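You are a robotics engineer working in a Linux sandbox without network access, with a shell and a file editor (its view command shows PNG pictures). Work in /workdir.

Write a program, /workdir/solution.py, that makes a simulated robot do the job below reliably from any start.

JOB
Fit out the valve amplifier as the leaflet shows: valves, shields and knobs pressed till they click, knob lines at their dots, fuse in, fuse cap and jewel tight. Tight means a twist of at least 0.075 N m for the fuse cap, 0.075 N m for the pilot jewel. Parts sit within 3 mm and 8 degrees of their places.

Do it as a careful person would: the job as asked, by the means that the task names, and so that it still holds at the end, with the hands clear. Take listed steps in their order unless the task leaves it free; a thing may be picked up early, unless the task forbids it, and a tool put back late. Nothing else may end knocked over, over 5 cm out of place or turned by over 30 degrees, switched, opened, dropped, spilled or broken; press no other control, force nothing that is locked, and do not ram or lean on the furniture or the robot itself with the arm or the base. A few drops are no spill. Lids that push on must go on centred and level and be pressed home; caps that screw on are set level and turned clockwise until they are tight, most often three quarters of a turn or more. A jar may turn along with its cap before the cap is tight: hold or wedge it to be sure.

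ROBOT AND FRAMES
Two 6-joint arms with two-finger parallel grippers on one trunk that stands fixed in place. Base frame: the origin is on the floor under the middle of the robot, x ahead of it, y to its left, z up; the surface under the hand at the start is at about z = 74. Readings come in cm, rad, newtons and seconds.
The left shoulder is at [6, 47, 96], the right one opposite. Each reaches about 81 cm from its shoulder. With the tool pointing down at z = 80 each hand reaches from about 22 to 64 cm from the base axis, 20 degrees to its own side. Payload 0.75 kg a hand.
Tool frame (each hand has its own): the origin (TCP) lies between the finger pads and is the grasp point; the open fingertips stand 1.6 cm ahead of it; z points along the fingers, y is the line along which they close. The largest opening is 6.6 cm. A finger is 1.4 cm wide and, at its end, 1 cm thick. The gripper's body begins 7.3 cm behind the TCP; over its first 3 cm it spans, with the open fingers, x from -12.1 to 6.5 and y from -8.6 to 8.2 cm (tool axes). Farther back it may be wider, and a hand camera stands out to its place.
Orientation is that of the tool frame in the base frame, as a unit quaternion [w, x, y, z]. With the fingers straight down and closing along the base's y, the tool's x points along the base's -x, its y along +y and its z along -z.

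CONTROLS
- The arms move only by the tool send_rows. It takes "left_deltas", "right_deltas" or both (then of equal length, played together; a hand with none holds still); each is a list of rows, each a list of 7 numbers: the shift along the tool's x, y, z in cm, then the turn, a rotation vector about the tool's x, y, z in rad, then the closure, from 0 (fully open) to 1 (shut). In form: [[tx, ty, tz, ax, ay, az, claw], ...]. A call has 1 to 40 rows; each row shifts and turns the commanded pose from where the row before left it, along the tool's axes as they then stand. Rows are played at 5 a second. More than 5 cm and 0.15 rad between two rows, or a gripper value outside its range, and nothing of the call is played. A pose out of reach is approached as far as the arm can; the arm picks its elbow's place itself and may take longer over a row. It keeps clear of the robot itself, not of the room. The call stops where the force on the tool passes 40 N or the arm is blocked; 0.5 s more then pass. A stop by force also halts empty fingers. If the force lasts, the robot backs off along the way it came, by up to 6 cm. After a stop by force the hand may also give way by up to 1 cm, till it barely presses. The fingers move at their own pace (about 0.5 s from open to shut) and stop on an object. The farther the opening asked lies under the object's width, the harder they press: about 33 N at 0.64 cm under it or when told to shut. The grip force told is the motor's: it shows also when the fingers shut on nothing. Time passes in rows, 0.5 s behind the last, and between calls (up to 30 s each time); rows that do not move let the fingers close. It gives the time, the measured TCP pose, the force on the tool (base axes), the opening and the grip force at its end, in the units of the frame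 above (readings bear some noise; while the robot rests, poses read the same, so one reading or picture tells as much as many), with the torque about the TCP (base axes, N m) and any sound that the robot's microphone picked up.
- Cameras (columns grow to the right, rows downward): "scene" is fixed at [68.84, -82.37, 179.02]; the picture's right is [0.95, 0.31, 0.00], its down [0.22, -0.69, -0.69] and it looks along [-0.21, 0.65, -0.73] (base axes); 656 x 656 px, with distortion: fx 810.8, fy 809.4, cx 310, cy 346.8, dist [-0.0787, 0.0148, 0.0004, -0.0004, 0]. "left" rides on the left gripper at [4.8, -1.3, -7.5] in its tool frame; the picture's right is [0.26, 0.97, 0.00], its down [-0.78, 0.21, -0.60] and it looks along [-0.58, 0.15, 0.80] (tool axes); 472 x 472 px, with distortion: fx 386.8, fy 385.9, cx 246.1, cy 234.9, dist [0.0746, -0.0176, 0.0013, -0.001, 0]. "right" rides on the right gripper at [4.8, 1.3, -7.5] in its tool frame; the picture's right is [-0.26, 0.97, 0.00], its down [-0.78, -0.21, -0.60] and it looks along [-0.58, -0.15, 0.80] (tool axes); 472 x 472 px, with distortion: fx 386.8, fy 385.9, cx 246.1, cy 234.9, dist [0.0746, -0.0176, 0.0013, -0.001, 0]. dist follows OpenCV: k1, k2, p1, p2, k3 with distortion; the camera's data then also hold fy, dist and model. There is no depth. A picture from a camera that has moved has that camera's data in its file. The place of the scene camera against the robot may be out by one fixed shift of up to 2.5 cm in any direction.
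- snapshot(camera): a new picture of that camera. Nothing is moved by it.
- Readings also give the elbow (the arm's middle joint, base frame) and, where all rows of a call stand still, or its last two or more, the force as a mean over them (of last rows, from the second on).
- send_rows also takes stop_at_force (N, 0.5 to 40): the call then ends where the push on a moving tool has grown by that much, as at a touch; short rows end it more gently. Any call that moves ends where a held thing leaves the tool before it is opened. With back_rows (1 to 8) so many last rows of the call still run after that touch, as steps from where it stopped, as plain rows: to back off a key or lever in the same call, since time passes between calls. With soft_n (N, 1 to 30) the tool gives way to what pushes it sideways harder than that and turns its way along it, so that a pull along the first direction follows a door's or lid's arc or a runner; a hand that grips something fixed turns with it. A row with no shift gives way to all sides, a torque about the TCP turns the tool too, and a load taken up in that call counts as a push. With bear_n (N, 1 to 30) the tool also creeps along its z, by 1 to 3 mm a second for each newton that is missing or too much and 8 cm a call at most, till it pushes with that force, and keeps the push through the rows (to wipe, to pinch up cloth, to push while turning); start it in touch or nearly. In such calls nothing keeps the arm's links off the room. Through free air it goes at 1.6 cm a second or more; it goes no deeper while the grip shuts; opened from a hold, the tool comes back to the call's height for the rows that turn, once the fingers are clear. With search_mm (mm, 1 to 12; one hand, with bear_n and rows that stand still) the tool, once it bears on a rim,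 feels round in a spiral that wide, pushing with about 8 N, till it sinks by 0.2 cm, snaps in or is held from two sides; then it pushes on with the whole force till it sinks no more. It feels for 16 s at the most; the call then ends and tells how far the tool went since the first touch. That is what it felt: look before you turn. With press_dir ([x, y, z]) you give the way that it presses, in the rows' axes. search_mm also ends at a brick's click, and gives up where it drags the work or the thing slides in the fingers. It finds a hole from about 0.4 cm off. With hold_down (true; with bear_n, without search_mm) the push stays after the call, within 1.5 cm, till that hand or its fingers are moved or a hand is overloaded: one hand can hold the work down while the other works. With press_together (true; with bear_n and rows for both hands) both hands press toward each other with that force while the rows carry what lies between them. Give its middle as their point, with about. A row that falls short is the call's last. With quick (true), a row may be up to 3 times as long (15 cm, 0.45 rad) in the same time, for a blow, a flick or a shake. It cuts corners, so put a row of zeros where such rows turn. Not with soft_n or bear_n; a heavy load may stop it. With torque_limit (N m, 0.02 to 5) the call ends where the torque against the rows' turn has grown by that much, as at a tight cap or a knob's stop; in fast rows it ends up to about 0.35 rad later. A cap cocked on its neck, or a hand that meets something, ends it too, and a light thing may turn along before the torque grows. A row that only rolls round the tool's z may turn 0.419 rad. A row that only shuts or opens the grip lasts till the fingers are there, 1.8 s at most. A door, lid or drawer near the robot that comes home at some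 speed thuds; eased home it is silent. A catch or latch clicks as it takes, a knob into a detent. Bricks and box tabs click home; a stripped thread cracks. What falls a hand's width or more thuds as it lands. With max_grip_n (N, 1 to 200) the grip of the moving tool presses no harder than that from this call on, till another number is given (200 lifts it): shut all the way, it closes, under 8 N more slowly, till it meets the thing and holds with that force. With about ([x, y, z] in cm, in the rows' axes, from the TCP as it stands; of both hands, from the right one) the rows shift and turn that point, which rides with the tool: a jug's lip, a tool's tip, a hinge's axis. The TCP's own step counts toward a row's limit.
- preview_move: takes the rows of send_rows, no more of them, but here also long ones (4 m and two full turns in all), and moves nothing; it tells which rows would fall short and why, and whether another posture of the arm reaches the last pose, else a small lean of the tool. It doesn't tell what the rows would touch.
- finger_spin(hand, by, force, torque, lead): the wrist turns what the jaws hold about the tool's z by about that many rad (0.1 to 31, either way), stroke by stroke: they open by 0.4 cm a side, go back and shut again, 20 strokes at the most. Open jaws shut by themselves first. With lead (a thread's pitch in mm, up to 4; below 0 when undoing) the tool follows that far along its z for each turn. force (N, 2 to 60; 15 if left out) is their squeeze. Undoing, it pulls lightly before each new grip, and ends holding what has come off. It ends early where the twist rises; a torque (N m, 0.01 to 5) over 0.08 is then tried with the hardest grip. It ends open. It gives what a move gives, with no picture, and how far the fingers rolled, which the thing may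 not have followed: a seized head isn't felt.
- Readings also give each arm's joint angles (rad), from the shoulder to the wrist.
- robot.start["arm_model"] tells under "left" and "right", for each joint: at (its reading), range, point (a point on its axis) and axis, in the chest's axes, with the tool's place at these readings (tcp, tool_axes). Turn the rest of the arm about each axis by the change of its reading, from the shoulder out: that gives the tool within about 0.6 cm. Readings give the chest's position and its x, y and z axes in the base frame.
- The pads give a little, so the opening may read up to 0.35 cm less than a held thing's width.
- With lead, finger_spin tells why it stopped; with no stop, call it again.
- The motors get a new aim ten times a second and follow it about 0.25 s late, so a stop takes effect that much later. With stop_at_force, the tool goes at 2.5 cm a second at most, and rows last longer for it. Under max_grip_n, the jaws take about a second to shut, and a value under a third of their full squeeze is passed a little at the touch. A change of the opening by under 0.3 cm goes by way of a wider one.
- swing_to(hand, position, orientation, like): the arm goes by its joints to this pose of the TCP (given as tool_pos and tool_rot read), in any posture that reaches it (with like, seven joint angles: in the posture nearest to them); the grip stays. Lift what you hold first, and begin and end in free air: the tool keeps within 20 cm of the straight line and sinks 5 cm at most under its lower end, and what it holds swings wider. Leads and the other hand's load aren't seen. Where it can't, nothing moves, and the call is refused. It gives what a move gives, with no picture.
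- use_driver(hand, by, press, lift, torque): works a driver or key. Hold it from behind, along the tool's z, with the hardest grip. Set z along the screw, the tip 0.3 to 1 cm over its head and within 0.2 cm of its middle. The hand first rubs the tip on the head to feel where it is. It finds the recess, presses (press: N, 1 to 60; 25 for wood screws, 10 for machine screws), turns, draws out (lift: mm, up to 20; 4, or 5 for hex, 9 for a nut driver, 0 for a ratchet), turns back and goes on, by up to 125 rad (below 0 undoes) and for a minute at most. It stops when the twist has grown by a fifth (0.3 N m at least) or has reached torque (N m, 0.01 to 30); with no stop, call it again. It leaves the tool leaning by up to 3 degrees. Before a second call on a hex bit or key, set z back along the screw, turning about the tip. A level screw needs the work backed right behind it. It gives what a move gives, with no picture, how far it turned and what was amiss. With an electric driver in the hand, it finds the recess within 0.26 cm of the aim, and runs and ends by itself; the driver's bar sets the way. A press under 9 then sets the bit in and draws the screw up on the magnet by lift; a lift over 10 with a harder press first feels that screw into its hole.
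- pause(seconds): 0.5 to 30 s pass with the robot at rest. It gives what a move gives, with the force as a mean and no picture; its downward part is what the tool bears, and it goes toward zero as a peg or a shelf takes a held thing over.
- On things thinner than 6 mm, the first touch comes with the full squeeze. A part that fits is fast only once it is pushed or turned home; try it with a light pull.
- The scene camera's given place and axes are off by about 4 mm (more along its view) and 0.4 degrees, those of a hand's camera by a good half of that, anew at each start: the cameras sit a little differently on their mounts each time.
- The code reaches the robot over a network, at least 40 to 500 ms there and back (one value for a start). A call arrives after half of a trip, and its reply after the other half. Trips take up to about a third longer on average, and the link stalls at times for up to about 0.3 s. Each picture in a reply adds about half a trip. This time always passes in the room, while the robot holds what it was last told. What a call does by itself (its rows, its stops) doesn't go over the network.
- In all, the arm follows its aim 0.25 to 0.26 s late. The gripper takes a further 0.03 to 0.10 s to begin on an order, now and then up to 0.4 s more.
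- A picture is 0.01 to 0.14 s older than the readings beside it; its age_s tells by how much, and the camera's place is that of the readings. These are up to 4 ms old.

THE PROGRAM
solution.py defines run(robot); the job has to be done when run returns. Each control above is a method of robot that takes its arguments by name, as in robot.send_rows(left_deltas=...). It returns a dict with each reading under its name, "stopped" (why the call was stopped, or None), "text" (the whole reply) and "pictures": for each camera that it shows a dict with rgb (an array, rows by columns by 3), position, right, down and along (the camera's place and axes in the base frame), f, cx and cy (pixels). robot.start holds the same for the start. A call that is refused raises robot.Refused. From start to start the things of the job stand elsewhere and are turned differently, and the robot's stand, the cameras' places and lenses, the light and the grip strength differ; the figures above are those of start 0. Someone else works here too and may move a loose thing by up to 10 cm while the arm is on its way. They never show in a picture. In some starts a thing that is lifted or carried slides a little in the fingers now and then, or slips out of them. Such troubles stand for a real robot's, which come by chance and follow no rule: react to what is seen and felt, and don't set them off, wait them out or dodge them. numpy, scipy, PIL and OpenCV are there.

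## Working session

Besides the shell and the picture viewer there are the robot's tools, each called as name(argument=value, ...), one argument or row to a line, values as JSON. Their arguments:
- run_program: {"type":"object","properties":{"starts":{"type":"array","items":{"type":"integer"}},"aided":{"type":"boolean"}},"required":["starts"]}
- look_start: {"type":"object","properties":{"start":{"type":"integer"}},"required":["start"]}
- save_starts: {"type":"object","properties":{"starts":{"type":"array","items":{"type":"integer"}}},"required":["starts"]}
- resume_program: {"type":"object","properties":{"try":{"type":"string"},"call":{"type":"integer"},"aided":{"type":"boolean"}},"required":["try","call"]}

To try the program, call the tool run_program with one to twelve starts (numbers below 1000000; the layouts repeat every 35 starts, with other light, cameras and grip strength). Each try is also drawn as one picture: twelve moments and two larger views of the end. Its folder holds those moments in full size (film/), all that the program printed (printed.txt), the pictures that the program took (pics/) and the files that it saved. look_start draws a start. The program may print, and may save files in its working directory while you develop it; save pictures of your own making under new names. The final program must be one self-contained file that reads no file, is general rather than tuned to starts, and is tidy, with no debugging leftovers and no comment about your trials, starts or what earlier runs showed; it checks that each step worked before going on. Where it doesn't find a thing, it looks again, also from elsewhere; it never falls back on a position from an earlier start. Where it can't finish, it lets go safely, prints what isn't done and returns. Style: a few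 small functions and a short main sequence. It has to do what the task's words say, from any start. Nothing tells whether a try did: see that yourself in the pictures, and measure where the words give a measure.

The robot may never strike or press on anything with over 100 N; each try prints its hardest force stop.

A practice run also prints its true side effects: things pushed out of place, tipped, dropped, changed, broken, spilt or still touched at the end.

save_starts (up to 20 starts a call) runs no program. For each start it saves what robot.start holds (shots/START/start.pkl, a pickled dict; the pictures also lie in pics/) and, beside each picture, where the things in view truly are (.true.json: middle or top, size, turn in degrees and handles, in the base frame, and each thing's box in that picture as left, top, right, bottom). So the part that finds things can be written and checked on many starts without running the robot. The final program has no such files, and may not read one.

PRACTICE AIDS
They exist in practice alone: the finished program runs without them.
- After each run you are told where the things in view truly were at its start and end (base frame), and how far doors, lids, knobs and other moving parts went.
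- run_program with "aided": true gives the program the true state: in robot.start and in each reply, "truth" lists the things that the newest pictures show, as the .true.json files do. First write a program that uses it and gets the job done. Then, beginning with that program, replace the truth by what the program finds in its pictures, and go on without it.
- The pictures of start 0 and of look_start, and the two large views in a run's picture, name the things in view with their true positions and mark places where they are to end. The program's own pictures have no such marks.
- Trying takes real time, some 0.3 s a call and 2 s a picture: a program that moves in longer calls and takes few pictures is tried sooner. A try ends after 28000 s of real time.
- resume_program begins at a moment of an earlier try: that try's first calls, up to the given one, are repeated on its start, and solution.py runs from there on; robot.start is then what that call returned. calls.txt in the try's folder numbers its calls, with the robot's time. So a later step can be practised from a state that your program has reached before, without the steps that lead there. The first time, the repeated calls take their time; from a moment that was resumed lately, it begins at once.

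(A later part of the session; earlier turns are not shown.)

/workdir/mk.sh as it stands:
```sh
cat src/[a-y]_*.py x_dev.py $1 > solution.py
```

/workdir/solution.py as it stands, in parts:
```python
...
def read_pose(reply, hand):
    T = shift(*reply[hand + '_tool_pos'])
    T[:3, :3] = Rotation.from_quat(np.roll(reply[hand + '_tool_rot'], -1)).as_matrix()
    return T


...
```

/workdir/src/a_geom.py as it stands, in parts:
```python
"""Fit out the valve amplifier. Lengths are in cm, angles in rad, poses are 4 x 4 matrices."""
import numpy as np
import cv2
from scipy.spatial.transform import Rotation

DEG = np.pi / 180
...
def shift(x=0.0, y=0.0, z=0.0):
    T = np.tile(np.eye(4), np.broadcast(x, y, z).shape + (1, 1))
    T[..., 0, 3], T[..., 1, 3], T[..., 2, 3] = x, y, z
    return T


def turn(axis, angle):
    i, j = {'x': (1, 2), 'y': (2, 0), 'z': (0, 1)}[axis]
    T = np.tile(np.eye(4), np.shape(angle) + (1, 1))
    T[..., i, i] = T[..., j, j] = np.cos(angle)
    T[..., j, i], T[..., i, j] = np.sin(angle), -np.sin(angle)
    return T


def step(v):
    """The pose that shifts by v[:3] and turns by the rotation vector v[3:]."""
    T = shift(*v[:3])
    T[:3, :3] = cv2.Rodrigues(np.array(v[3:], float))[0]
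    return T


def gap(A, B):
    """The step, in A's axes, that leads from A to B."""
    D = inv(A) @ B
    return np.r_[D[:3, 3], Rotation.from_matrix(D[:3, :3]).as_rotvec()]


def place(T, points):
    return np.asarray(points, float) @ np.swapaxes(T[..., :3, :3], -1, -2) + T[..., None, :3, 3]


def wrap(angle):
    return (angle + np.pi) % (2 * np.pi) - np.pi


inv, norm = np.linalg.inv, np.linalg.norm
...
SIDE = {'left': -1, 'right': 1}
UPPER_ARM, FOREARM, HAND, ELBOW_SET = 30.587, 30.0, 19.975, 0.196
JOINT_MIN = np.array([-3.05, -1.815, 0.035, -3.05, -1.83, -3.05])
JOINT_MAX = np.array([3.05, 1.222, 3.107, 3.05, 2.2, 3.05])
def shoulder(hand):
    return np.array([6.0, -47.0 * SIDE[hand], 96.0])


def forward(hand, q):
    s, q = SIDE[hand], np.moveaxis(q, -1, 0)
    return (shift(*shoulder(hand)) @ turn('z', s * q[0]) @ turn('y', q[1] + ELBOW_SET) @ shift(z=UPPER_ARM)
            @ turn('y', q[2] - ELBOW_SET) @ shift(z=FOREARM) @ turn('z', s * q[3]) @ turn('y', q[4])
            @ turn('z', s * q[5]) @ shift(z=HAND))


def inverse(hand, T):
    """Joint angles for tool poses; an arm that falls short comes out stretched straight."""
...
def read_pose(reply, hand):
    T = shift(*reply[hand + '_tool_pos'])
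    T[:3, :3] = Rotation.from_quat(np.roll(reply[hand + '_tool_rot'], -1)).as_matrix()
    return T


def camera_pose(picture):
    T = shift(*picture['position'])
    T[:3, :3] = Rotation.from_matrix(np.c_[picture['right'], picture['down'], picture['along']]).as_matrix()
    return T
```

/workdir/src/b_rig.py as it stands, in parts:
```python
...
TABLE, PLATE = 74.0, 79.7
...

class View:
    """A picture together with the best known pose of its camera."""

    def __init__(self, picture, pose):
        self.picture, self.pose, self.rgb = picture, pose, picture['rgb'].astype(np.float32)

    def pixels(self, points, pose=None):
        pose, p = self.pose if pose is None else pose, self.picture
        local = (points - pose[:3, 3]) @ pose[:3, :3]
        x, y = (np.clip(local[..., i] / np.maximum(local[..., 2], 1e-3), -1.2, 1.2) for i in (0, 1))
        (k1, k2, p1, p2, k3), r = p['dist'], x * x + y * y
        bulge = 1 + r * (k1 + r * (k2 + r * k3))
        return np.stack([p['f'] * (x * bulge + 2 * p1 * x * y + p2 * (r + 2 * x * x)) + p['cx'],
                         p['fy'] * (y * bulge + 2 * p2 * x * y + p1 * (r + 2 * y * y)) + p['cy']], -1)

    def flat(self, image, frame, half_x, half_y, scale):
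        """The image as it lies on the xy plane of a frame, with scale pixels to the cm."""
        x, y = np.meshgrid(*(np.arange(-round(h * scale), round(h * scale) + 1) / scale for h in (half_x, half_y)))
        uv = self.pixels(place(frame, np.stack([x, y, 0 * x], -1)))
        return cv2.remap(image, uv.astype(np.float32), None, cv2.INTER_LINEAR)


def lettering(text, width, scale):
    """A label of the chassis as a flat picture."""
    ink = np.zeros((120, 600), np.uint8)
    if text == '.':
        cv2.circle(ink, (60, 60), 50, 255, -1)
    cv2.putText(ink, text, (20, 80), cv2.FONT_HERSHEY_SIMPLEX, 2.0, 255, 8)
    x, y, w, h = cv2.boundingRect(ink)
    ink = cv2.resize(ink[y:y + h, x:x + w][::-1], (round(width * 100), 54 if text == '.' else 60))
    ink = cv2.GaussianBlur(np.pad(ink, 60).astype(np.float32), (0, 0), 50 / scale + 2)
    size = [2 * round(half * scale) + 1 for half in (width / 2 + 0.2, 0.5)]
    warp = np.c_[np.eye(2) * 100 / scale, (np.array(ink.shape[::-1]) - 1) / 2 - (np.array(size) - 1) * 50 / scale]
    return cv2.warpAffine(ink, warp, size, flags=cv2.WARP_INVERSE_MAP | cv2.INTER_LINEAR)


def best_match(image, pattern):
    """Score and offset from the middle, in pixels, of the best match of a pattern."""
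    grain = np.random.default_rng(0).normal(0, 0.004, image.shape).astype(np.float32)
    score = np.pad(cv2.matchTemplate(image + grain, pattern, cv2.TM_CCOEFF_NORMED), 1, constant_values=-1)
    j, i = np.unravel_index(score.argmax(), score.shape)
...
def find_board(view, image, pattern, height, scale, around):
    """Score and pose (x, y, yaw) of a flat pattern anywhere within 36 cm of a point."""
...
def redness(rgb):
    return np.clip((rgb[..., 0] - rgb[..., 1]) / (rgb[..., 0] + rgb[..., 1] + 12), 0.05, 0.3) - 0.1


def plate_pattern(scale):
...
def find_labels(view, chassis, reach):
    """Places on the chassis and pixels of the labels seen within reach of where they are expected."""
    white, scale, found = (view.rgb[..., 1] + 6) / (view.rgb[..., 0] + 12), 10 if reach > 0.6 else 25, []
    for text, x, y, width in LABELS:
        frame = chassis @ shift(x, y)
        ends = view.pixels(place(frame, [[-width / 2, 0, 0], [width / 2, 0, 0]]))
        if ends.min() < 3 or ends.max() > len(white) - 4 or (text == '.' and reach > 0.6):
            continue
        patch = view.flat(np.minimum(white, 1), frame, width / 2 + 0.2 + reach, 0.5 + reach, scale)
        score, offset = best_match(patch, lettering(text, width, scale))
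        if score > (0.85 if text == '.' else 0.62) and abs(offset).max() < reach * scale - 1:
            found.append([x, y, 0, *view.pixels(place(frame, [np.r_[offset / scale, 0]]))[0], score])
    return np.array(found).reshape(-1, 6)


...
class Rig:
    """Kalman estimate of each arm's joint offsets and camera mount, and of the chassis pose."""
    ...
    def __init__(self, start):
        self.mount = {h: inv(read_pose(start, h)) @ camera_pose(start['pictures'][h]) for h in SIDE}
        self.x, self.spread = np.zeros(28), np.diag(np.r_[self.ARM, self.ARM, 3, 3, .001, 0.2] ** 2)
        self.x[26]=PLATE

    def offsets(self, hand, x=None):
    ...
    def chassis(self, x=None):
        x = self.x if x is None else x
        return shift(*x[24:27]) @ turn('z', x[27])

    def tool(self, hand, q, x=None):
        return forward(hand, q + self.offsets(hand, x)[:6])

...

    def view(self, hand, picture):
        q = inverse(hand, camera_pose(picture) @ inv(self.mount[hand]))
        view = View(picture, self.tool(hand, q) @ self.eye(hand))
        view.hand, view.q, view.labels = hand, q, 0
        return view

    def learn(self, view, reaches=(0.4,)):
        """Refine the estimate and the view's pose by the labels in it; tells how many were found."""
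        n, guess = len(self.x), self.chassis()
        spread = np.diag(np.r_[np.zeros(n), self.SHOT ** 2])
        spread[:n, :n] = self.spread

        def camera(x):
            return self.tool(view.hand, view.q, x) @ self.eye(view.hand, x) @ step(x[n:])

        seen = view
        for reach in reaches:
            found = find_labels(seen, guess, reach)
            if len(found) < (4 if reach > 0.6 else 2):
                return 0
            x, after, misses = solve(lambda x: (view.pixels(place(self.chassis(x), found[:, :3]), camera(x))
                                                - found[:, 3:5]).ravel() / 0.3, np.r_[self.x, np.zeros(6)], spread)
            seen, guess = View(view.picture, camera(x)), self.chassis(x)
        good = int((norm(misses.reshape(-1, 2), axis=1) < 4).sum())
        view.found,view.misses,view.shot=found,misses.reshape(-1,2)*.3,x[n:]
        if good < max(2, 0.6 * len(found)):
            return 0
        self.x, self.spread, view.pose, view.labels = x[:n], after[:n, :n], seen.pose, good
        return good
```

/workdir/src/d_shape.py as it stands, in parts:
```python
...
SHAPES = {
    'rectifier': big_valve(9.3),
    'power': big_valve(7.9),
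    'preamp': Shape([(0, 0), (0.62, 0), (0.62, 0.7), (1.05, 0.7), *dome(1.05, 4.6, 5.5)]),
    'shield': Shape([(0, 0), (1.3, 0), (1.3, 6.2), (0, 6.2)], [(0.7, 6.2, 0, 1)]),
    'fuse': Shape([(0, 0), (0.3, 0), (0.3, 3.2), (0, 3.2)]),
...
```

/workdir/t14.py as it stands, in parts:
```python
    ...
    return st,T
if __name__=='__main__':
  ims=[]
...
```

View /workdir/v/z.png

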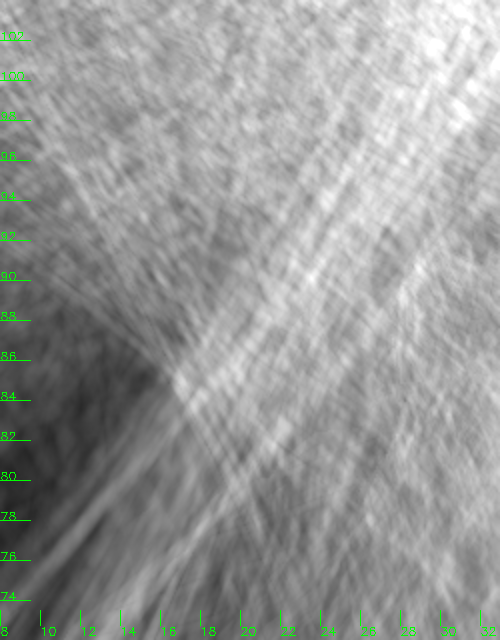

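```bash
cd /workdir && cp -r src src_old && cp x_dev.py x_dev_old.py && python - <<'E'
import re
s=open('src/a_geom.py').read()
s=s.replace("import numpy as np\nimport cv2\n","from copy import copy\nfrom functools import cached_property\n\nimport cv2\nimport numpy as np\nfrom scipy.ndimage import gaussian_filter1d, map_coordinates, maximum_filter, maximum_filter1d\n")
s=s.replace('''def wrap(angle):''','''def grid(*axes):
    return np.stack(np.meshgrid(*axes, indexing='ij'), -1).reshape(-1, len(axes))


def wrap(angle):''')
s+='''

# ---------------------------------------------------------------- the gripper's body

PAD = shift(0.37, 0, 1.0)
FINGER = np.array([[-7.5, -2.5, 3.0, 0.6, 2.7], [-5.0, -2.4, 2.9, 0.6, 2.7], [-3.0, -1.7, 2.3, 0.35, 2.4],
                   [0.0, -0.8, 1.4, 0.0, 0.9], [1.68, -0.1, 0.93, 0.0, 0.15]])  # z, x from, x to, y from, y to
BLOCKS = [([-2.5, -8.6, -10.3], [2.8, 8.6, -7.3]), ([3.2, -3.0, -9.8], [6.5, 3.0, -6.5]),
          ([-12.1, -2.6, -14.0], [-4.0, 2.6, -9.5]), ([-3.5, -3.8, -23.0], [3.5, 3.8, -11.0])]
BODY = np.concatenate([grid(*(np.linspace(a, b, 2 + int((b - a) / 2.2)) for a, b in zip(*block))) for block in BLOCKS])


def finger_section(z):
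    return [np.interp(z, FINGER[:, 0], FINGER[:, i]) for i in range(1, 5)]


def hand_points(opening):
    """Points that outline the gripper, and the room that each of them needs."""
    z, across, out, side = grid([1.68, 1.0, 0.2, -0.8, -2, -3.2, -4.5, -6], [0, 0.5, 1], [0, 1], [-1, 1]).T
    x0, x1, y0, y1 = finger_section(z)
    points = np.r_[np.c_[x0 + across * (x1 - x0), side * (opening / 2 + y0 + out * (y1 - y0)), z], BODY]
    return points, np.interp(points[:, 2], [-8, -3, 1.68], [0.9, 0.35, 0.1])


def in_fingers(points, opening, margin):
    x, y, z = np.moveaxis(points, -1, 0)
    (x0, x1, y0, y1), y = finger_section(z), abs(y) - opening / 2
    return (z < 1.68 + margin) & (x > x0 - margin) & (x < x1 + margin) & (y > y0 - margin / 3) & (y < y1 + margin)
'''
open('src/a_geom.py','w').write(s)
s=open('src/b_rig.py').read()
a=s.index('class View:');b=s.index('def lettering')
s=s[:a]+'''class View:
    """A picture, freed of its lens distortion, together with the best known pose of its camera."""
    WAYS = 12

    def __init__(self, picture, pose):
        self.pose, self.size = pose, len(picture['rgb'])
        self.lens = np.array([[picture['f'], 0, picture['cx']], [0, picture['fy'], picture['cy']], [0, 0, 1]])
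        u, v = cv2.initUndistortRectifyMap(self.lens, np.array(picture['dist'], float), None, self.lens,
                                           (self.size, self.size), cv2.CV_32FC1)
        self.rgb = cv2.remap(picture['rgb'], u, v, cv2.INTER_CUBIC, borderMode=cv2.BORDER_REPLICATE)
        self.valid = np.pad(((np.minimum(u, v) > 2) & (np.maximum(u, v) < self.size - 3))[1:-1, 1:-1], 1)

    def moved(self, pose):
        twin = copy(self)
        twin.pose = pose
        return twin

    def pixels(self, points, pose=None):
        pose = self.pose if pose is None else pose
        h = (points - pose[:3, 3]) @ pose[:3, :3] @ self.lens.T
        return h[..., :2] / np.maximum(h[..., 2:], 0.1)

    def flat(self, image, frame, half_x, half_y, scale):
        """The image as it lies on the xy plane of a frame, with scale pixels to the cm."""
        nx, ny = round(half_x * scale), round(half_y * scale)
        warp = self.lens @ (inv(self.pose) @ frame)[:3, [0, 1, 3]] @ [[1, 0, -nx], [0, 1, -ny], [0, 0, scale]]
        return cv2.warpPerspective(image, warp, (2 * nx + 1, 2 * ny + 1), flags=cv2.WARP_INVERSE_MAP | 1)

    def shows(self, points):
        """Which points lie in the picture and are not behind the camera's own fingers."""
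        u, v = np.clip(self.pixels(points), 0, self.size - 1).astype(int).T
        local, eye = place(self.eye @ inv(self.pose), points), self.eye[:3, 3]
        far = norm(local - eye, axis=1)[:, None]
        probes = eye + (local - eye) / far * np.minimum(np.linspace(2, 12, 26)[:, None, None], far - 0.1)
        return self.valid[v, u] & ~in_fingers(probes, self.opening, 0.2).any(0)

    @cached_property
    def edges(self):
        """For each direction, how far a pixel stands out as a sharp edge (0 to 255)."""
        image, (x, y) = np.sqrt(self.rgb.astype(np.float32) + 20), np.meshgrid(*[np.arange(-5, 6)] * 2)
        maps = []
        for angle in np.arange(self.WAYS) * np.pi / self.WAYS:
            across, along = x * np.cos(angle) + y * np.sin(angle), y * np.cos(angle) - x * np.sin(angle)
            kernel = across * np.exp(-across ** 2 / 1.5 - along ** 2 / 10)
            slope = cv2.filter2D(image, -1, kernel / (kernel * across).sum())
            slope = np.sqrt(cv2.transform(slope * slope, np.ones((1, 3))))
            maps.append(np.clip(slope / (cv2.GaussianBlur(slope, (0, 0), 3.0) + 0.04) - 0.9, 0, 1.7) * 150)
        return np.array(maps, np.uint8)

    def across(self, points, ways):
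        """Pixels of edge points, the edges' normals in the picture and the numbers of their directions."""
        uv = self.pixels(points)
        normal = (self.pixels(points + 0.02 * ways) - uv)[:, ::-1] * [1, -1]
        normal /= norm(normal, axis=1)[:, None] + 1e-12
        return uv, normal, np.rint(np.arctan2(normal[:, 1], normal[:, 0]) / np.pi * self.WAYS).astype(int) % self.WAYS


'''+s[b:]
s=s.replace("    return np.clip((rgb[..., 0] - rgb[..., 1]) / (rgb[..., 0] + rgb[..., 1] + 12), 0.05, 0.3) - 0.1","    red, green, _ = cv2.split(np.float32(rgb))\n    return np.clip((red - green) / (red + green + 12), 0.05, 0.3) - 0.1")
s=s.replace("    white, scale, found = (view.rgb[..., 1] + 6) / (view.rgb[..., 0] + 12), 10 if reach > 0.6 else 25, []","    red, green, _ = cv2.split(np.float32(view.rgb))\n    white, scale, found = np.minimum((green + 6) / (red + 12), 1), 10 if reach > 0.6 else 25, []")
s=s.replace("view.flat(np.minimum(white, 1), frame","view.flat(white, frame").replace("ends.min() < 3 or ends.max() > len(white) - 4","ends.min() < 10 or ends.max() > view.size - 11")
s=s.replace('''        self.x, self.spread = np.zeros(28), np.diag(np.r_[self.ARM, self.ARM, 3, 3, .001, 0.2] ** 2)
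        self.x[26]=PLATE
''','''        self.x, self.spread = np.zeros(27), np.diag(np.r_[self.ARM, self.ARM, 3, 3, 0.2] ** 2)
''').replace("shift(*x[24:27]) @ turn('z', x[27])","shift(*x[24:26], PLATE) @ turn('z', x[26])")
a=s.index('    def view(self, hand, picture):');b=s.index('    def learn')
s=s[:a]+'''    def view(self, hand, picture, opening):
        q = inverse(hand, camera_pose(picture) @ inv(self.mount[hand]))
        view = View(picture, self.tool(hand, q) @ self.eye(hand))
        view.hand, view.q, view.eye, view.opening, view.labels = hand, q, self.eye(hand), opening, 0
        return view

'''+s[b:]
s=s.replace("View(view.picture, camera(x))","view.moved(camera(x))").replace("        view.found,view.misses,view.shot=found,misses.reshape(-1,2)*.3,x[n:]\n","        view.shot=x[n:]/self.SHOT  #DBG\n")
open('src/b_rig.py','w').write(s)
E
cat > src/c_arm.py <<'E'


# ---------------------------------------------------------------- arms

class Arm:
    """One arm, steered by its joints, with the lag that friction causes in each of them made up for."""
    LAG = np.array([[-4, -32, -12, -7, -11, -6], [4, 8, 8, 7, 3, 6]]) / 1000  # falling and rising joint angle
    LAG_PLAY = np.array([5, 22, 14, 6, 9, 5]) / 1000

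    def __init__(self, robot, rig, hand):
        self.robot, self.rig, self.hand = robot, rig, hand
        self.claw, self.lag, self.heard, self.part, self.hold = 0.0, self.LAG.copy(), '', None, None
        self.note(robot.start)
        self.aim = self.q

    def note(self, reply):
        self.reply, self.q = reply, inverse(self.hand, read_pose(reply, self.hand))
        self.opening = reply[self.hand + '_opening']
        self.heard += str(reply.get('heard', ''))

    @property
    def pose(self):
        return self.rig.tool(self.hand, self.q)

    def joints(self, pose):
        return inverse(self.hand, pose) - self.rig.offsets(self.hand)[:6]

    def send(self, aims, rest=1, **options):
        """Play joint aims, one a row; False if the robot stopped short."""
        poses = forward(self.hand, np.array([self.aim] + list(aims)))
        rows = [[*map(float, gap(a, b)), self.claw] for a, b in zip(poses, poses[1:])]
        rows += [[0.0] * 6 + [self.claw]] * rest
        for i in range(0, len(rows), 40):
            self.note(self.robot.send_rows(**{self.hand + '_deltas': rows[i:i + 40]}, **options))
            if self.reply['stopped']:
                self.aim = self.q
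                return False
        self.aim = aims[-1] if len(aims) else self.aim
        return True

    def rows(self, start, goal, pace):
        poses = forward(self.hand, np.linspace(start, goal, 5))
        size = np.array([gap(a, b) for a, b in zip(poses, poses[1:])]) * 4
        count = 1 + int(max(norm(size[:, :3], axis=1).max() / pace, norm(size[:, 3:], axis=1).max() / 0.13))
        return list(np.linspace(start, goal, count + 1)[1:])

    def follow(self, path, pace=3.0, learn=True, **options):
        """Go through joint postures at pace cm a row; the slack of a joint that reverses is taken up first."""
        aims, at, aim = [], self.q, self.aim
        for q in path:
            moving, way = abs(q - at) > 6e-4, (q > at).astype(int)
            lag = np.where(moving, self.lag[way, range(6)], aim - at)
            if abs(at + lag - aim).max() > 0.012:
                aims += self.rows(aim, aim + 0.85 * (at + lag - aim), 3.0)
            aims += self.rows(aims[-1] if aims else aim, q + lag, pace)
            at, aim = q, q + lag
        before, done = self.q, self.send(aims, **options)
        if done and learn:
            for j in np.flatnonzero(moving & ((self.q - before) * (2 * way - 1) > 0.002)):
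                usual, play = self.LAG[way[j], j], self.LAG_PLAY[j]
                self.lag[way[j], j] += 0.6 * (np.clip(self.aim[j] - self.q[j], usual - play, usual + play)
                                              - self.lag[way[j], j])
        return done

    def line(self, pose, pace=1.2, **options):
        """Move the tool straight to a pose."""
        start, way = self.pose, gap(self.pose, pose)
        count = 1 + int(norm(way[:3]) / 1.5 + norm(way[3:]) / 0.15)
        return self.follow([self.joints(start @ step(way * (i + 1) / count)) for i in range(count)], pace, **options)

    def settle(self, pose, tolerance=0.1, tries=4, **options):
        for _ in range(tries):
            if not self.line(pose, **options):
                return False
            if norm(gap(self.pose @ PAD, pose @ PAD)[:3]) < tolerance:
                break
        return True

    def open(self, width):
        self.claw = float(np.clip(1 - width / 6.6, 0, 1))
        self.send([], 2)

    def look(self, reaches=(0.4,)):
        picture = self.robot.snapshot(camera=self.hand)['pictures'][self.hand]
        view = self.rig.view(self.hand, picture, self.opening)
        self.rig.learn(view, reaches)
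        note_picture(self, picture, view)  #DBG
        return view
E
cat >> src/d_shape.py <<'E'


class Board:
    """A flat rectangle whose four sides show as edges."""

    def __init__(self, frame, half_x, half_y):
        corners = place(frame, np.array([[-1, -1, 0], [1, -1, 0], [1, 1, 0], [-1, 1, 0], [-1, -1, 0]]) * [half_x, half_y, 0])
        self.points = np.concatenate([np.linspace(a, b, 25)[1:-1] for a, b in zip(corners, corners[1:])])
        self.ways = np.repeat(np.diff(corners, axis=0), 23, axis=0) / half_x

    def edges(self, pose, eye):
        return place(pose, self.points), self.ways @ pose[:3, :3].T


RACK_TOP, RACK_HALF = 75.6, (8.5, 14.4)
LEAFLET_FACE = turn('x', 61 * DEG) @ shift(21, 15.2)
RACK, LEAFLET = Board(shift(), *RACK_HALF), Board(LEAFLET_FACE, 21, 15.2)
E
cat > src/e_world.py <<'E'


# ---------------------------------------------------------------- what stands where

# Seats on the chassis in the leaflet's order: kind, x, y, height of the rim and of the seated part's foot.
SEATS = ([('rectifier', -4.2, 5.8, 1.22, 0.0), ('power', 0.8, 5.8, 1.22, 0.0), ('power', 5.6, 5.8, 1.22, 0.0)]
         + [('preamp', x, 0.2, 0.97, 0.2) for x in (-4.2, 2.8, 9.8)]
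         + [('shield', x, 0.2, 0.97, 0.12) for x in (-4.2, 2.8, 9.8)]
         + [('fuse', -11.0, -0.4, 2.15, 0.0), ('cap', -11.0, -0.4, 2.15, 1.2), ('jewel', -11.2, -5.8, 1.3, 0.5)]
         + [('knob', -6.2 + 4.5 * i, -5.8, 1.1, 0.1) for i in range(5)])
SOCKET_RADIUS = {'rectifier': 1.6, 'power': 1.6, 'preamp': 1.15, 'fuse': 0.65, 'jewel': 0.7, 'knob': 0.3}


class Part:
    def __init__(self, kind, pose):
        self.kind, self.shape, self.pose, self.seated = kind, SHAPES[kind], pose, False

    @property
    def middle(self):
        return (self.pose @ shift(z=self.shape.height / 2))[:3, 3]


def box(frame, low, high, rounded=False):
    return inv(frame @ shift(*np.add(low, high) / 2)), np.subtract(high, low) / 2, rounded


def cylinder(frame, radius, height):
    return box(frame, [-radius, -radius, 0], [radius, radius, height], True)


def clearance(solids, points, reach=3.0):
    """Distance of points from the nearest solid, negative inside, and at most reach."""
    flat = np.float32(points).reshape(-1, 3)
    least = np.full(len(flat), reach, np.float32)
    if len(flat):
        low, high, flat = flat.min(0), flat.max(0), np.ascontiguousarray(flat.T)
        for into, half, rounded in solids:
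            if (abs(into[:3] @ [*(low + high) / 2, 1]) < abs(into[:3, :3]) @ (high - low) / 2 + half + reach).all():
                x, y, z = np.float32(into[:3, :3]) @ flat + np.float32(into[:3, 3:])
                a, b, c = np.float32(half)
                side = np.sqrt(x * x + y * y) - a if rounded else np.maximum(abs(x) - a, abs(y) - b)
                least = np.minimum(least, np.maximum(side, abs(z) - c))
    return least.reshape(np.shape(points)[:-1])


class World:
    """The robot's arms and all that has been seen on the bench."""

    def __init__(self, robot):
        self.rig = Rig(robot.start)
        self.arms = {hand: Arm(robot, self.rig, hand) for hand in SIDE}
        self.robot, self.parts, self.rack, self.leaflet = robot, [], None, None
        self.rig.x[24:] = 60, -15, -45 * DEG

    def seat(self, seat, rim=True):
        return self.rig.chassis() @ shift(seat[1], seat[2], seat[3 if rim else 4])

    def furniture(self):
        """The chassis, the leaflet and the wall; what is not yet found gets generous room."""
        chassis = self.rig.chassis()
        solids = [box(shift(), [-30, -70, 80], [19, 70, 87]), box(chassis, [-14, -9, -6], [14, 9, 0]),
                  box(chassis, [-13.3, 2.3, 0], [-7.3, 9, 5.8]), box(chassis, [8.3, 3.3, 0], [13.5, 8.7, 4.6])]
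        if self.leaflet is None:
            solids.append(box(chassis @ shift(0, 11, -6) @ turn('x', 61 * DEG), [-22, 0, -20], [40, 33, 0]))
        else:
            solids.append(box(self.leaflet @ LEAFLET_FACE, [-21, -15.2, -4], [21, 15.2, 0]))
        rack = chassis @ shift(-26, -3, -4.1) @ turn('z', -6 * DEG) if self.rack is None else self.rack
        return solids + [box(rack, [-70, 27.3, 10], [70, 40, 15.5]), box(rack, [-70, 32.5, -2], [70, 60, 90])]

    def solids(self, skip=None):
        solids = self.furniture()
        if self.rack is not None:
            solids.append(box(self.rack, [-RACK_HALF[0], -RACK_HALF[1], -2], [*RACK_HALF, 0]))
        solids += [cylinder(self.rig.chassis() @ shift(x, y), SOCKET_RADIUS[kind], rim)
                   for kind, x, y, rim, _ in SEATS if kind in SOCKET_RADIUS]
        return solids + [cylinder(p.pose, p.shape.radius, p.shape.height) for p in self.parts if p is not skip]

    def slack(self, arm, poses, opening, skip=None, floor=TABLE, load=None):
        """The room to spare about the hand, and about the points of its load, at each of these tool poses."""
        points, need = hand_points(opening)
        if load is not None:
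            points, need = np.r_[points, load], np.r_[need, np.zeros(len(load))]
        other = next(a for a in self.arms.values() if a is not arm)
        solids = self.solids(skip) + [box(other.pose, [-13, -10, -26], [8, 10, 3])]
        points = place(poses, points)
        return (np.minimum(clearance(solids, points), points[..., 2] - floor) - need).min(-1)
E
cat > src/f_move.py <<'E'


# ---------------------------------------------------------------- getting about

SAFE_HEIGHT = 85.0  # no loose part stands taller


class Trouble(Exception):
    """A step did not work out."""


def strain(q):
    """How awkward postures are; infinite where the arm can't take them."""
    bend, margin = q[..., 2] - ELBOW_SET, np.minimum(q - JOINT_MIN, JOINT_MAX - q).min(-1)
    cost = 0.3 * q[..., 3] ** 2 + 0.04 * q[..., 5] ** 2 + 4 * np.maximum(0.6 - bend, 0) + 3 * np.maximum(0.45 - q[..., 4], 0)
    return np.where((bend > 0.3) & (margin > 0.12) & (q[..., 4] > 0.14) & (abs(q[..., 3]) < 1.9), cost, np.inf)


def raised(arm, pose, height):
    """The pose lifted, and drawn toward the shoulder as far as the arm's length demands."""
    pose = shift(z=height) @ pose
    wrist = pose[:3, 3] - HAND * pose[:3, 2] - shoulder(arm.hand)
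    return shift(*wrist * min(0.0, 60.0 / norm(wrist) - 1)) @ pose


def load_points(arm):
    if arm.part is None:
        return None
    shape = arm.part.shape
    angle, height = grid(np.arange(6) * np.pi / 3, np.linspace(0, shape.height, 4)).T
    return place(arm.hold, np.c_[shape.radius * np.cos(angle), shape.radius * np.sin(angle), height])


def find_path(world, arm, goal):
    """Postures that lead up from where the hand is, across over everything, and down to the goal."""
    start, load, home = arm.pose, load_points(arm), arm.joints(home_pose(arm.hand))
    opening = max(arm.opening, 6.6 * (1 - arm.claw))

    def room(path):
        steps = np.concatenate([np.linspace(a, b, 2 + int(abs(b - a).max() / 0.05)) for a, b in zip(path, path[1:])])
        return world.slack(arm, arm.rig.tool(arm.hand, steps), opening, arm.part, SAFE_HEIGHT, load).min()

    def column(pose, extra):
        heights = np.arange(0, 24, 1.5)
        poses = np.array([raised(arm, pose, h) for h in heights])
        free = world.slack(arm, poses, opening, arm.part, SAFE_HEIGHT, load) > 0.8
        return list(arm.joints(poses[:free.argmax() + 1 + extra]))

    options = []
    for via, extra in grid([0, 1], [0, 2, 4, 7]):
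        up, down = column(start, extra), column(goal, extra)[::-1]
        across = [up[-1]] + [np.r_[home[:4], home[4], (up[-1][5] + down[0][5]) / 2]] * via + [down[0]]
        options.append((min(room(across), 0.7), -len(options), up[1:] + across[1:], down[1:]))
        if options[-1][0] >= 0.7:
            break
    spare, _, there, down = max(options)
    if spare < -0.3:
        raise Trouble('no free way')
    return there, down


def travel(world, arm, goal):
    for other in world.arms.values():
        if other is not arm and norm(other.pose[:3, 3] - home_pose(other.hand)[:3, 3]) > 4:
            go(world, other, home_pose(other.hand))
    go(world, arm, goal)


def go(world, arm, goal):
    there, down = find_path(world, arm, goal)
    if not arm.follow(there, 3.0 if arm.part else 4.0) or (down and not arm.follow(down, 1.5)):
        raise Trouble('the arm was stopped on its way')


def home_pose(hand):
    return shift(25, -36 * SIDE[hand], 107) @ turn('z', 30 * DEG * SIDE[hand]) @ turn('y', np.pi)


def look_at(world, target, distance, earlier=(), hands=SIDE, reaches=(0.4,), twist=0.0):
    """Take a picture of a point, from a direction (with twist: a wrist posture) unlike those of earlier views."""
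    slant, bearing, roll = (grid([5, 18, 30, 42, 54], np.arange(0, 360, 30), np.arange(0, 360, 20)) * DEG).T
    cameras = (shift(*target) @ turn('z', bearing) @ turn('y', slant) @ shift(z=distance) @ turn('x', np.pi)
               @ turn('z', roll) @ turn('x', -10 * DEG))
    base, options = 3 * (slant - 27 * DEG) ** 2, []
    for view in earlier:
        near = norm(cameras[:, :3, 3] - target - distance * unit(view.pose[:3, 3] - target), axis=1) / distance
        base = base + 3 * np.exp(-(near / 0.45) ** 2)
    for hand in hands:
        arm, poses = world.arms[hand], cameras @ inv(world.rig.eye(hand))
        q = arm.joints(poses)
        cost = base + 0.5 * strain(q) + 0.1 * abs(q - arm.q).sum(-1)
        for view in earlier:
            cost = cost + twist * (view.hand == hand) * np.exp(-((q - view.q)[:, 3:] ** 2).sum(-1))
        best = np.argsort(cost)[:150]
        free = world.slack(arm, poses[best], 6.6, None, SAFE_HEIGHT) > 1.0
        options += [(cost[i], i, arm.hand, poses[i]) for i in best[free] if cost[i] < np.inf][:1]
    if not options:
        return None
    *_, hand, pose = min(options, key=lambda option: option[0])
    world.arms[hand].claw = 0.0
    travel(world, world.arms[hand], pose)
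    return world.arms[hand].look(reaches)
E
python - <<'E'
s=open('/workdir/src/a_geom.py').read()
s=s.replace('''def wrap(angle):''','''def unit(v):
    return v / norm(v)


def wrap(angle):''')
open('/workdir/src/a_geom.py','w').write(s)
E
cat > src/g_see.py <<'E'


# ---------------------------------------------------------------- finding shapes in pictures

def in_sight(view, points, solids):
    """Which points the view shows, with neither fingers nor solids in front of them."""
    rays = view.pose[:3, 3] - points
    probes = points + rays / norm(rays, axis=1)[:, None] * np.arange(0.8, 16, 1.2)[:, None, None]
    return view.shows(points) & (clearance(solids, probes, 0.1) > -0.15).all(0)


def fit(shape, pose, views, frame, spread, solids=(), rounds=3):
    """Move a shape about a frame, within spread (cm, rad), till its edges meet those seen; gives pose and score."""
    spread, rng, moved = np.array(spread, float), np.random.default_rng(0), np.zeros(6)
    for k in range(rounds):
        now, width = frame @ step(moved) @ inv(frame) @ pose, spread * 0.45 ** k
        slopes, profiles, offsets = [], [], np.arange(-60, 61) * 0.5 * (2 if k == 0 else 1)
        for view in views:
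            points, ways = shape.edges(now, view.pose[:3, 3])
            seen = in_sight(view, points, solids)
            points, (uv, normal, way) = points[seen], view.across(points[seen], ways[seen])
            nudges = [place(frame @ step(moved + d) @ inv(step(moved)) @ inv(frame), points) for d in np.eye(6) * 1e-3]
            slopes.append(((view.pixels(np.array(nudges)) - uv) * normal).sum(-1).T * 1e3)
            u, v = np.moveaxis(uv[:, None] + offsets[:, None] * normal[:, None], -1, 0)
            profiles.append(map_coordinates(view.edges, [way[:, None] + 0 * u, v, u], np.float32, order=1) / 255)
        slopes, profiles = np.concatenate(slopes) / (offsets[1] - offsets[0]), np.concatenate(profiles)
        if len(profiles) < 12:
            return pose, 0.0
        best, rows = np.zeros(6), np.arange(len(profiles))
        for scale in (1.0, 0.5, 0.25):
            blur = max(0.6, 0.12 * scale * np.median(norm(slopes * width, axis=1)))
            smooth = gaussian_filter1d(profiles, blur)
            tries = best + np.r_[np.zeros((1, 6)), rng.normal(size=(250, 6))] * width * scale
            scores = smooth[rows, np.clip(np.rint(tries @ slopes.T).astype(int) + 60, 0, 120)].mean(1)
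            ranks = np.argsort(scores * np.exp(-0.01 * (((moved + tries) / (spread + 1e-9)) ** 2).sum(1)))
            best = tries[ranks[-1]] if scale > 0.25 else tries[ranks[-4:]].mean(0)
        moved += best
    score = profiles[rows, np.clip(np.rint(slopes @ best).astype(int) + 60, 0, 120)].sum() / (len(rows) + 10)
    return frame @ step(moved) @ inv(frame) @ pose, float(score)


def find_chassis(world):
    """Find the chassis, then calibrate each arm and its camera on the labels."""
    rig, views = world.rig, []
    for spot in [(58, -15), (56, -6), (58, -26), (64, -15), (48, -15)]:
        view = look_at(world, np.array([*spot, PLATE]), 34, views, ['right'], ())
        if view is not None:
            views.append(view)
            rig.x[24:] = find_board(view, redness(view.rgb), plate_pattern(3), PLATE, 3, spot)[1]
            if rig.learn(view, (2.5, 1.0, 0.4)):
                break
            rig.x[24:] = 60, -15, -45 * DEG
    else:
        raise Trouble('the chassis was not found')
    for hand, x, distance in [('right', 3, 24), ('right', -4, 20), ('right', 5, 20), ('right', -6, 26), ('right', 0, 22),
                              ('left', -5, 30), ('left', -7, 26), ('left', -6, 30), ('left', -8, 24)]:
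        target = (rig.chassis() @ shift(x, -3))[:3, 3]
        views += filter(None, [look_at(world, target, distance, views[-4:], [hand], (2.5, 1.0, 0.4), 3.0)])
    return views
E
cat > x_dev.py <<'E'


import pickle,time,os
np.set_printoptions(linewidth=220,suppress=True,precision=2)
_f=None
def LOG(*a):
    global _f
    _f=_f or open('log.txt','w');print('[%d %.0fs]'%(W.n,time.process_time()),*a,file=_f,flush=True)
class W:
    n=0;T={};pics=0;last=None;world=None
    def __init__(s,r): s.r=r;s.start=r.start;s.Refused=r.Refused;s.note(r.start);pickle.dump(r.start,open('start.pkl','wb'))
    def note(s,r):
        if r.get('truth'): W.last=r['truth']
        for t in r.get('truth',[]): W.T[(t['name'],tuple(t['centre']))]=t
    def __getattr__(s,k):
        f=getattr(s.r,k)
        def g(**kw):
            r=f(**kw);W.n+=1;s.note(r)
            if r.get('stopped'): LOG('STOP',r['stopped'][:200])
            if r.get('heard'): LOG('HEARD',r['heard'])
            return r
        return g
def note_picture(a,picture,view,tag=''):
    w=W.world
    with open('pics.pk','ab') as f: pickle.dump(dict(tag=tag,h=a.hand,pic={**picture,'rgb':cv2.imencode('.png',picture['rgb'])[1]},pose=view.pose,q=view.q,x=a.rig.x.copy(),eye=view.eye,opening=a.opening,truth=W.last,n=W.n,labels=view.labels,
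        held=a.part and (a.part.kind,a.hold),parts=[(p.kind,p.pose,p.seated) for p in w.parts],rack=w.rack,leaflet=w.leaflet),f)
    LOG('pic',W.pics,a.hand,view.pose[:3,3].round(0),a.q.round(1),view.labels,getattr(view,'shot',np.zeros(0)).round(1));W.pics+=1
def truth(name,near=None):
    c=[t for t in W.T.values() if name in t['name']]
    return min(c,key=lambda t:norm(np.array(t['centre'][:2])-near[:2])) if near is not None else c
def now(name,near):
    c=[t for t in W.last or [] if name in t['name']]
    return min(c,key=lambda t:norm(np.array(t['centre'])-near)) if c else None
def dump(): pickle.dump(list(W.T.values()),open('truth.pkl','wb'))
E
cat > e14.py <<'E'
def run(robot):
    robot=W(robot);W.world=world=World(robot)
    try:
        views=find_chassis(world);ch=truth('chassis')[0];LOG('chassis',world.rig.x[24:26],world.rig.x[26]/DEG,ch['centre'],ch['yaw'])
        f=truth('glass fuse');f=f[0]['centre'] if f else [46.7,4]
        world.rack=shift(f[0],f[1],RACK_TOP)@turn('z',-45*DEG)@shift(0,2.4)
        for k in range(3):
          for x,y in ((12,17),(-3,20),(-13,10),(0,3),(-12,-8),(3,-14)):
            X=(world.rack@shift(x,y,1))[:3,3];seen=[v for v in views if v.shows(X+np.array([[3,3,0],[-3,3,0],[3,-3,0],[-3,-3,0]])).all() and norm(v.pose[:3,3]-X)<40]
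            if len(seen)<k+2 or k==0: views+=filter(None,[look_at(world,X,28,seen)])
            else: LOG('skip',x,y,len(seen))
    finally: dump()
E
sh mk.sh e14.py; python -c "import ast;ast.parse(open('solution.py').read())"
```

```text
(no output)
```

run_program(
  starts=[1,11],
  aided=true,
)

```text
start 1: the program crashed; ended at 5 s after 3 calls; force stops 0; side effects: none; picture: runs/021_start1/film.png
truly, at the start (base frame, cm): amplifier chassis middle [56.4, -23.4, 79.7], turned -48.0 degrees; glass fuse middle [39.6, -3.1, 76.0], turned -45.0 degrees; rectifier valve middle [59.9, 8.2, 78.6], turned -65.0 degrees; power valve middle [41.8, 23.2, 77.9], turned 86.0 degrees; power valve middle [49.8, 7.1, 78.4], turned -45.0 degrees; preamp valve middle [39.0, 4.2, 77.6], turned -45.0 degrees; valve shield middle [36.6, 15.6, 77.1], turned -166.0 degrees; preamp valve middle [43.0, 0.3, 77.6], turned -45.0 degrees; valve shield middle [46.4, 3.7, 78.7], turned -45.0 degrees; preamp valve middle [47.0, -3.7, 77.6], turned -45.0 degrees; valve shield middle [50.3, -0.3, 78.7], turned -45.0 degrees; pointer knob middle [26.4, -9.4, 75.0], turned 122.0 degrees; pointer knob middle [32.8, -9.9, 76.4], turned -45.0 degrees; pointer knob middle [36.8, -13.9, 76.4], turned -45.0 degrees; pointer knob middle [32.2, -2.5, 76.4], turned -45.0 degrees; pointer knob middle [36.2, -6.5, 76.4], turned -45.0 degrees
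truly, at the end (base frame, cm): amplifier chassis middle [56.4, -23.4, 79.7], turned -48.0 degrees; glass fuse middle [39.6, -3.1, 76.0], turned -45.0 degrees; rectifier valve middle [59.9, 8.2, 78.6], turned -65.0 degrees; power valve middle [41.8, 23.2, 77.9], turned 86.0 degrees; power valve middle [49.8, 7.1, 78.4], turned -45.0 degrees; preamp valve middle [39.0, 4.2, 77.6], turned -45.0 degrees; valve shield middle [36.6, 15.6, 77.1], turned -166.0 degrees; preamp valve middle [43.0, 0.3, 77.6], turned -45.0 degrees; valve shield middle [46.4, 3.7, 78.7], turned -45.0 degrees; preamp valve middle [47.0, -3.7, 77.6], turned -45.0 degrees; valve shield middle [50.3, -0.3, 78.7], turned -45.0 degrees; pointer knob middle [26.4, -9.4, 75.0], turned 122.0 degrees; pointer knob middle [32.8, -9.9, 76.4], turned -45.0 degrees; pointer knob middle [36.8, -13.9, 76.4], turned -45.0 degrees; pointer knob middle [32.2, -2.5, 76.4], turned -45.0 degrees; pointer knob middle [36.2, -6.5, 76.4], turned -45.0 degrees
Traceback (most recent call last):
  File "solution.py", line 786, in run
    views=find_chassis(world);ch=truth('chassis')[0];LOG('chassis',world.rig.x[24:26],world.rig.x[26]/DEG,ch['centre'],ch['yaw'])
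  File "solution.py", line 735, in find_chassis
    view = look_at(world, np.array([*spot, PLATE]), 34, views, ['right'], ())
  File "solution.py", line 689, in look_at
    return world.arms[hand].look(reaches)
           ~~~~~~~~~~~~~~~~~~~~~^^^^^^^^^
  File "solution.py", line 412, in look
    self.rig.learn(view, reaches)
    ~~~~~~~~~~~~~~^^^^^^^^^^^^^^^
  File "solution.py", line 321, in learn
    good = int((norm(misses.reshape(-1, 2), axis=1) < 4).sum())
                     ^^^^^^
UnboundLocalError: cannot access local variable 'misses' where it is not associated with a value

start 11: the program crashed; ended at 4 s after 3 calls; force stops 0; side effects: none; picture: runs/021_start11/film.png
truly, at the start (base frame, cm): amplifier chassis middle [64.5, -8.5, 79.7], turned -43.0 degrees; glass fuse middle [46.7, 11.0, 76.0], turned -45.0 degrees; rectifier valve middle [67.2, 11.7, 78.6], turned -9.0 degrees; power valve middle [49.2, 32.6, 77.9], turned -68.0 degrees; power valve middle [73.3, 24.2, 77.9], turned -46.0 degrees; preamp valve middle [45.3, 26.4, 76.7], turned 10.0 degrees; valve shield middle [49.5, 21.8, 78.7], turned -45.0 degrees; preamp valve middle [50.1, 14.4, 77.6], turned -45.0 degrees; valve shield middle [53.5, 17.8, 78.7], turned -45.0 degrees; preamp valve middle [54.0, 10.5, 77.6], turned -45.0 degrees; valve shield middle [57.4, 13.9, 78.7], turned -45.0 degrees; pointer knob middle [32.9, 2.8, 74.8], turned -22.0 degrees; pointer knob middle [34.5, -0.7, 74.8], turned -118.0 degrees; pointer knob middle [38.0, -3.7, 74.8], turned -34.0 degrees; pointer knob middle [39.3, 11.6, 76.4], turned -45.0 degrees; pointer knob middle [43.3, 7.6, 76.4], turned -45.0 degrees
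truly, at the end (base frame, cm): amplifier chassis middle [64.5, -8.5, 79.7], turned -43.0 degrees; glass fuse middle [46.7, 11.0, 76.0], turned -45.0 degrees; rectifier valve middle [67.2, 11.7, 78.6], turned -9.0 degrees; power valve middle [49.2, 32.6, 77.9], turned -68.0 degrees; power valve middle [73.3, 24.2, 77.9], turned -46.0 degrees; preamp valve middle [45.3, 26.4, 76.7], turned 10.0 degrees; valve shield middle [49.5, 21.8, 78.7], turned -45.0 degrees; preamp valve middle [50.1, 14.4, 77.6], turned -45.0 degrees; valve shield middle [53.5, 17.8, 78.7], turned -45.0 degrees; preamp valve middle [54.0, 10.5, 77.6], turned -45.0 degrees; valve shield middle [57.4, 13.9, 78.7], turned -45.0 degrees; pointer knob middle [32.9, 2.8, 74.8], turned -22.0 degrees; pointer knob middle [34.5, -0.7, 74.8], turned -118.0 degrees; pointer knob middle [38.0, -3.7, 74.8], turned -34.0 degrees; pointer knob middle [39.3, 11.6, 76.4], turned -45.0 degrees; pointer knob middle [43.3, 7.6, 76.4], turned -45.0 degrees
Traceback (most recent call last):
  File "solution.py", line 786, in run
    views=find_chassis(world);ch=truth('chassis')[0];LOG('chassis',world.rig.x[24:26],world.rig.x[26]/DEG,ch['centre'],ch['yaw'])
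  File "solution.py", line 735, in find_chassis
    view = look_at(world, np.array([*spot, PLATE]), 34, views, ['right'], ())
  File "solution.py", line 689, in look_at
    return world.arms[hand].look(reaches)
           ~~~~~~~~~~~~~~~~~~~~~^^^^^^^^^
  File "solution.py", line 412, in look
    self.rig.learn(view, reaches)
    ~~~~~~~~~~~~~~^^^^^^^^^^^^^^^
  File "solution.py", line 321, in learn
    good = int((norm(misses.reshape(-1, 2), axis=1) < 4).sum())
                     ^^^^^^
UnboundLocalError: cannot access local variable 'misses' where it is not associated with a value
```

```bash
cd /workdir; cut -c1-150 runs/021_start11/log.txt | sed 's/\. / /g; s/  */ /g; s/\[ /[/g'; grep -v pic runs/021_start1/log.txt
```

```text
cut: runs/021_start11/log.txt: No such file or directory
grep: runs/021_start1/log.txt: No such file or directory
```

```bash
cd /workdir && sed -i 's/^        self.rig.learn(view, reaches)/        if reaches:\n            self.rig.learn(view, reaches)/' src/c_arm.py && cat > mock.py <<'E'
"""Kinematic stand-in for the robot: catches crashes before a real run."""
import pickle,sys,os,numpy as np
os.makedirs('/tmp/mock',exist_ok=True);src=open('/workdir/solution.py').read();os.chdir('/tmp/mock');os.system('rm -f pics.pk')
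G={};exec(compile(src,'solution.py','exec'),G);globals().update({k:v for k,v in G.items() if k[0]!='_'})
import glob,json
class Mock:
    class Refused(Exception): pass
    def __init__(s,n):
        s.start=pickle.load(open(f'/workdir/shots/{n}/start.pkl','rb'));s.T={h:read_pose(s.start,h) for h in SIDE};s.o={h:6.6 for h in SIDE}
        s.start['truth']=sum([json.load(open(f)) for f in glob.glob(f'/workdir/shots/{n}/pics/*.true.json')],[])
        s.m={h:inv(s.T[h])@camera_pose(s.start['pictures'][h]) for h in SIDE}
    def reply(s):
        r=dict(s.start,stopped=None)
        for h in SIDE: r[h+'_tool_pos']=s.T[h][:3,3];r[h+'_tool_rot']=np.roll(Rotation.from_matrix(s.T[h][:3,:3]).as_quat(),1);r[h+'_opening']=s.o[h]
        return r
    def send_rows(s,**k):
        for h in SIDE:
            for r in k.get(h+'_deltas',[]):
                assert norm(r[:3])<=5 and norm(r[3:6])<=.15,r
                s.T[h]=s.T[h]@step(r[:6]);s.o[h]=6.6*(1-r[6])
        return s.reply()
    def snapshot(s,camera):
        C=s.T[camera]@s.m[camera];return dict(s.reply(),pictures={camera:dict(s.start['pictures'][camera],position=C[:3,3],right=C[:3,0],down=C[:3,1],along=C[:3,2])})
if __name__=='__main__':
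    m=Mock(int(sys.argv[1]));ch=[t for t in m.start['truth'] if 'chassis' in t['name']][0]
    G['find_board']=lambda *a:(1,np.r_[ch['centre'][:2],ch['yaw']*DEG]);G['Rig'].learn=lambda *a:5
    G['run'](m);print(open('log.txt').read())
E
sh mk.sh e14.py; python mock.py 11 | cut -c1-120
```

```text
Traceback (most recent call last):
  File "/workdir/mock.py", line 25, in <module>
    m=Mock(int(sys.argv[1]));ch=[t for t in m.start['truth'] if 'chassis' in t['name']][0]
  File "/workdir/mock.py", line 10, in __init__
    s.start['truth']=sum([json.load(open(f)) for f in glob.glob(f'/workdir/shots/{n}/pics/*.true.json')],[])
                     ~~~^^^^^^^^^^^^^^^^^^^^^^^^^^^^^^^^^^^^^^^^^^^^^^^^^^^^^^^^^^^^^^^^^^^^^^^^^^^^^^^^^^^^
TypeError: can only concatenate list (not "dict") to list
```

```bash
cd /workdir && sed -i "s/sum(\[json.load(open(f)) for/sum([json.load(open(f))['things'] for/" mock.py; python mock.py 11 | cut -c1-120
```

```text
[3 1s] pic 0 right [ 41. -15. 109.] [0.7 0.5 1.  0.  1.5 0.5] 0 []
[5 1s] pic 1 right [ 65. -25. 100.] [ 0.4  0.8  0.8  0.   1.1 -2.2] 0 []
[7 1s] pic 2 right [56. -2. 99.] [ 0.7  0.9  0.6 -0.2  1.2  2.7] 0 []
[9 1s] pic 3 right [ 59. -26.  96.] [ 0.4  0.9  0.7  0.1  1.3 -1.1] 0 []
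[11 1s] pic 4 right [ 43.   2. 100.] [ 1.1  0.7  1.3 -1.1  0.9 -2.6] 0 []
[15 1s] pic 5 right [ 50. -18.  96.] [0.4 0.6 1.4 0.7 0.8 0.2] 0 []
[18 1s] pic 6 left [59. 17. 97.] [ 0.5  0.8  0.9  0.4  1.  -1.8] 0 []
[20 1s] pic 7 left [ 57.   2. 104.] [0.7 0.9 0.7 0.3 0.9 2.8] 0 []
[22 1s] pic 8 left [34. -6. 98.] [ 1.1  0.8  0.9 -0.4  1.   1.4] 0 []
[24 1s] pic 9 left [43.  3. 98.] [ 1.1  0.9  0.9 -0.9  1.2 -0.8] 0 []
[24 1s] chassis [64.5 -8.5] -43.0 [64.5, -8.5, 79.7] -43.0
[26 2s] pic 10 left [ 55.  16. 102.] [ 0.8  0.8  1.  -0.9  1.2 -1.3] 0 []
[28 2s] pic 11 left [ 48.  22. 101.] [ 0.7  0.8  1.  -0.7  1.7 -0.7] 0 []
[30 2s] pic 12 left [ 39.  17. 101.] [ 0.9  0.8  1.  -0.6  2.  -0.6] 0 []
[32 2s] pic 13 left [ 57.  27. 101.] [ 0.4  0.7  1.   0.1  1.4 -2.1] 0 []
[34 2s] pic 14 left [ 46.  23. 101.] [ 0.6  0.5  1.2  0.   1.6 -1.8] 0 []
[36 2s] pic 15 left [ 29.   8. 101.] [ 1.1  0.6  1.2 -0.3  1.4 -0.1] 0 []
[38 2s] pic 16 left [49.  5. 93.] [ 0.8  1.   0.6 -0.5  1.3  1.3] 0 []
[40 2s] pic 17 left [ 53.  41. 101.] [ 0.2  0.5  1.3 -0.   1.3 -1.3] 0 []
[42 2s] pic 18 left [ 46.  43. 101.] [ 0.2  0.4  1.5  0.1  1.5 -1.2] 0 []
[42 2s] skip 0 3 3
[44 2s] pic 19 left [ 20.  16. 101.] [ 1.2  0.3  1.7 -0.3  1.4  0.2] 0 []
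[44 2s] skip 3 -14 4
[44 2s] skip 12 17 4
[46 2s] pic 20 left [49.  9. 93.] [ 0.7  0.8  0.9 -0.5  1.4  1.8] 0 []
[48 2s] pic 21 left [ 58.  22. 101.] [0.4 0.7 0.9 0.1 1.6 2.6] 0 []
[50 3s] pic 22 left [41. -1. 97.] [ 1.   0.8  0.9 -0.4  1.4  2.3] 0 []
[52 3s] pic 23 left [34. -3. 97.] [ 1.1  0.8  0.8 -0.2  1.7  2.5] 0 []
[52 3s] skip 3 -14 4
```

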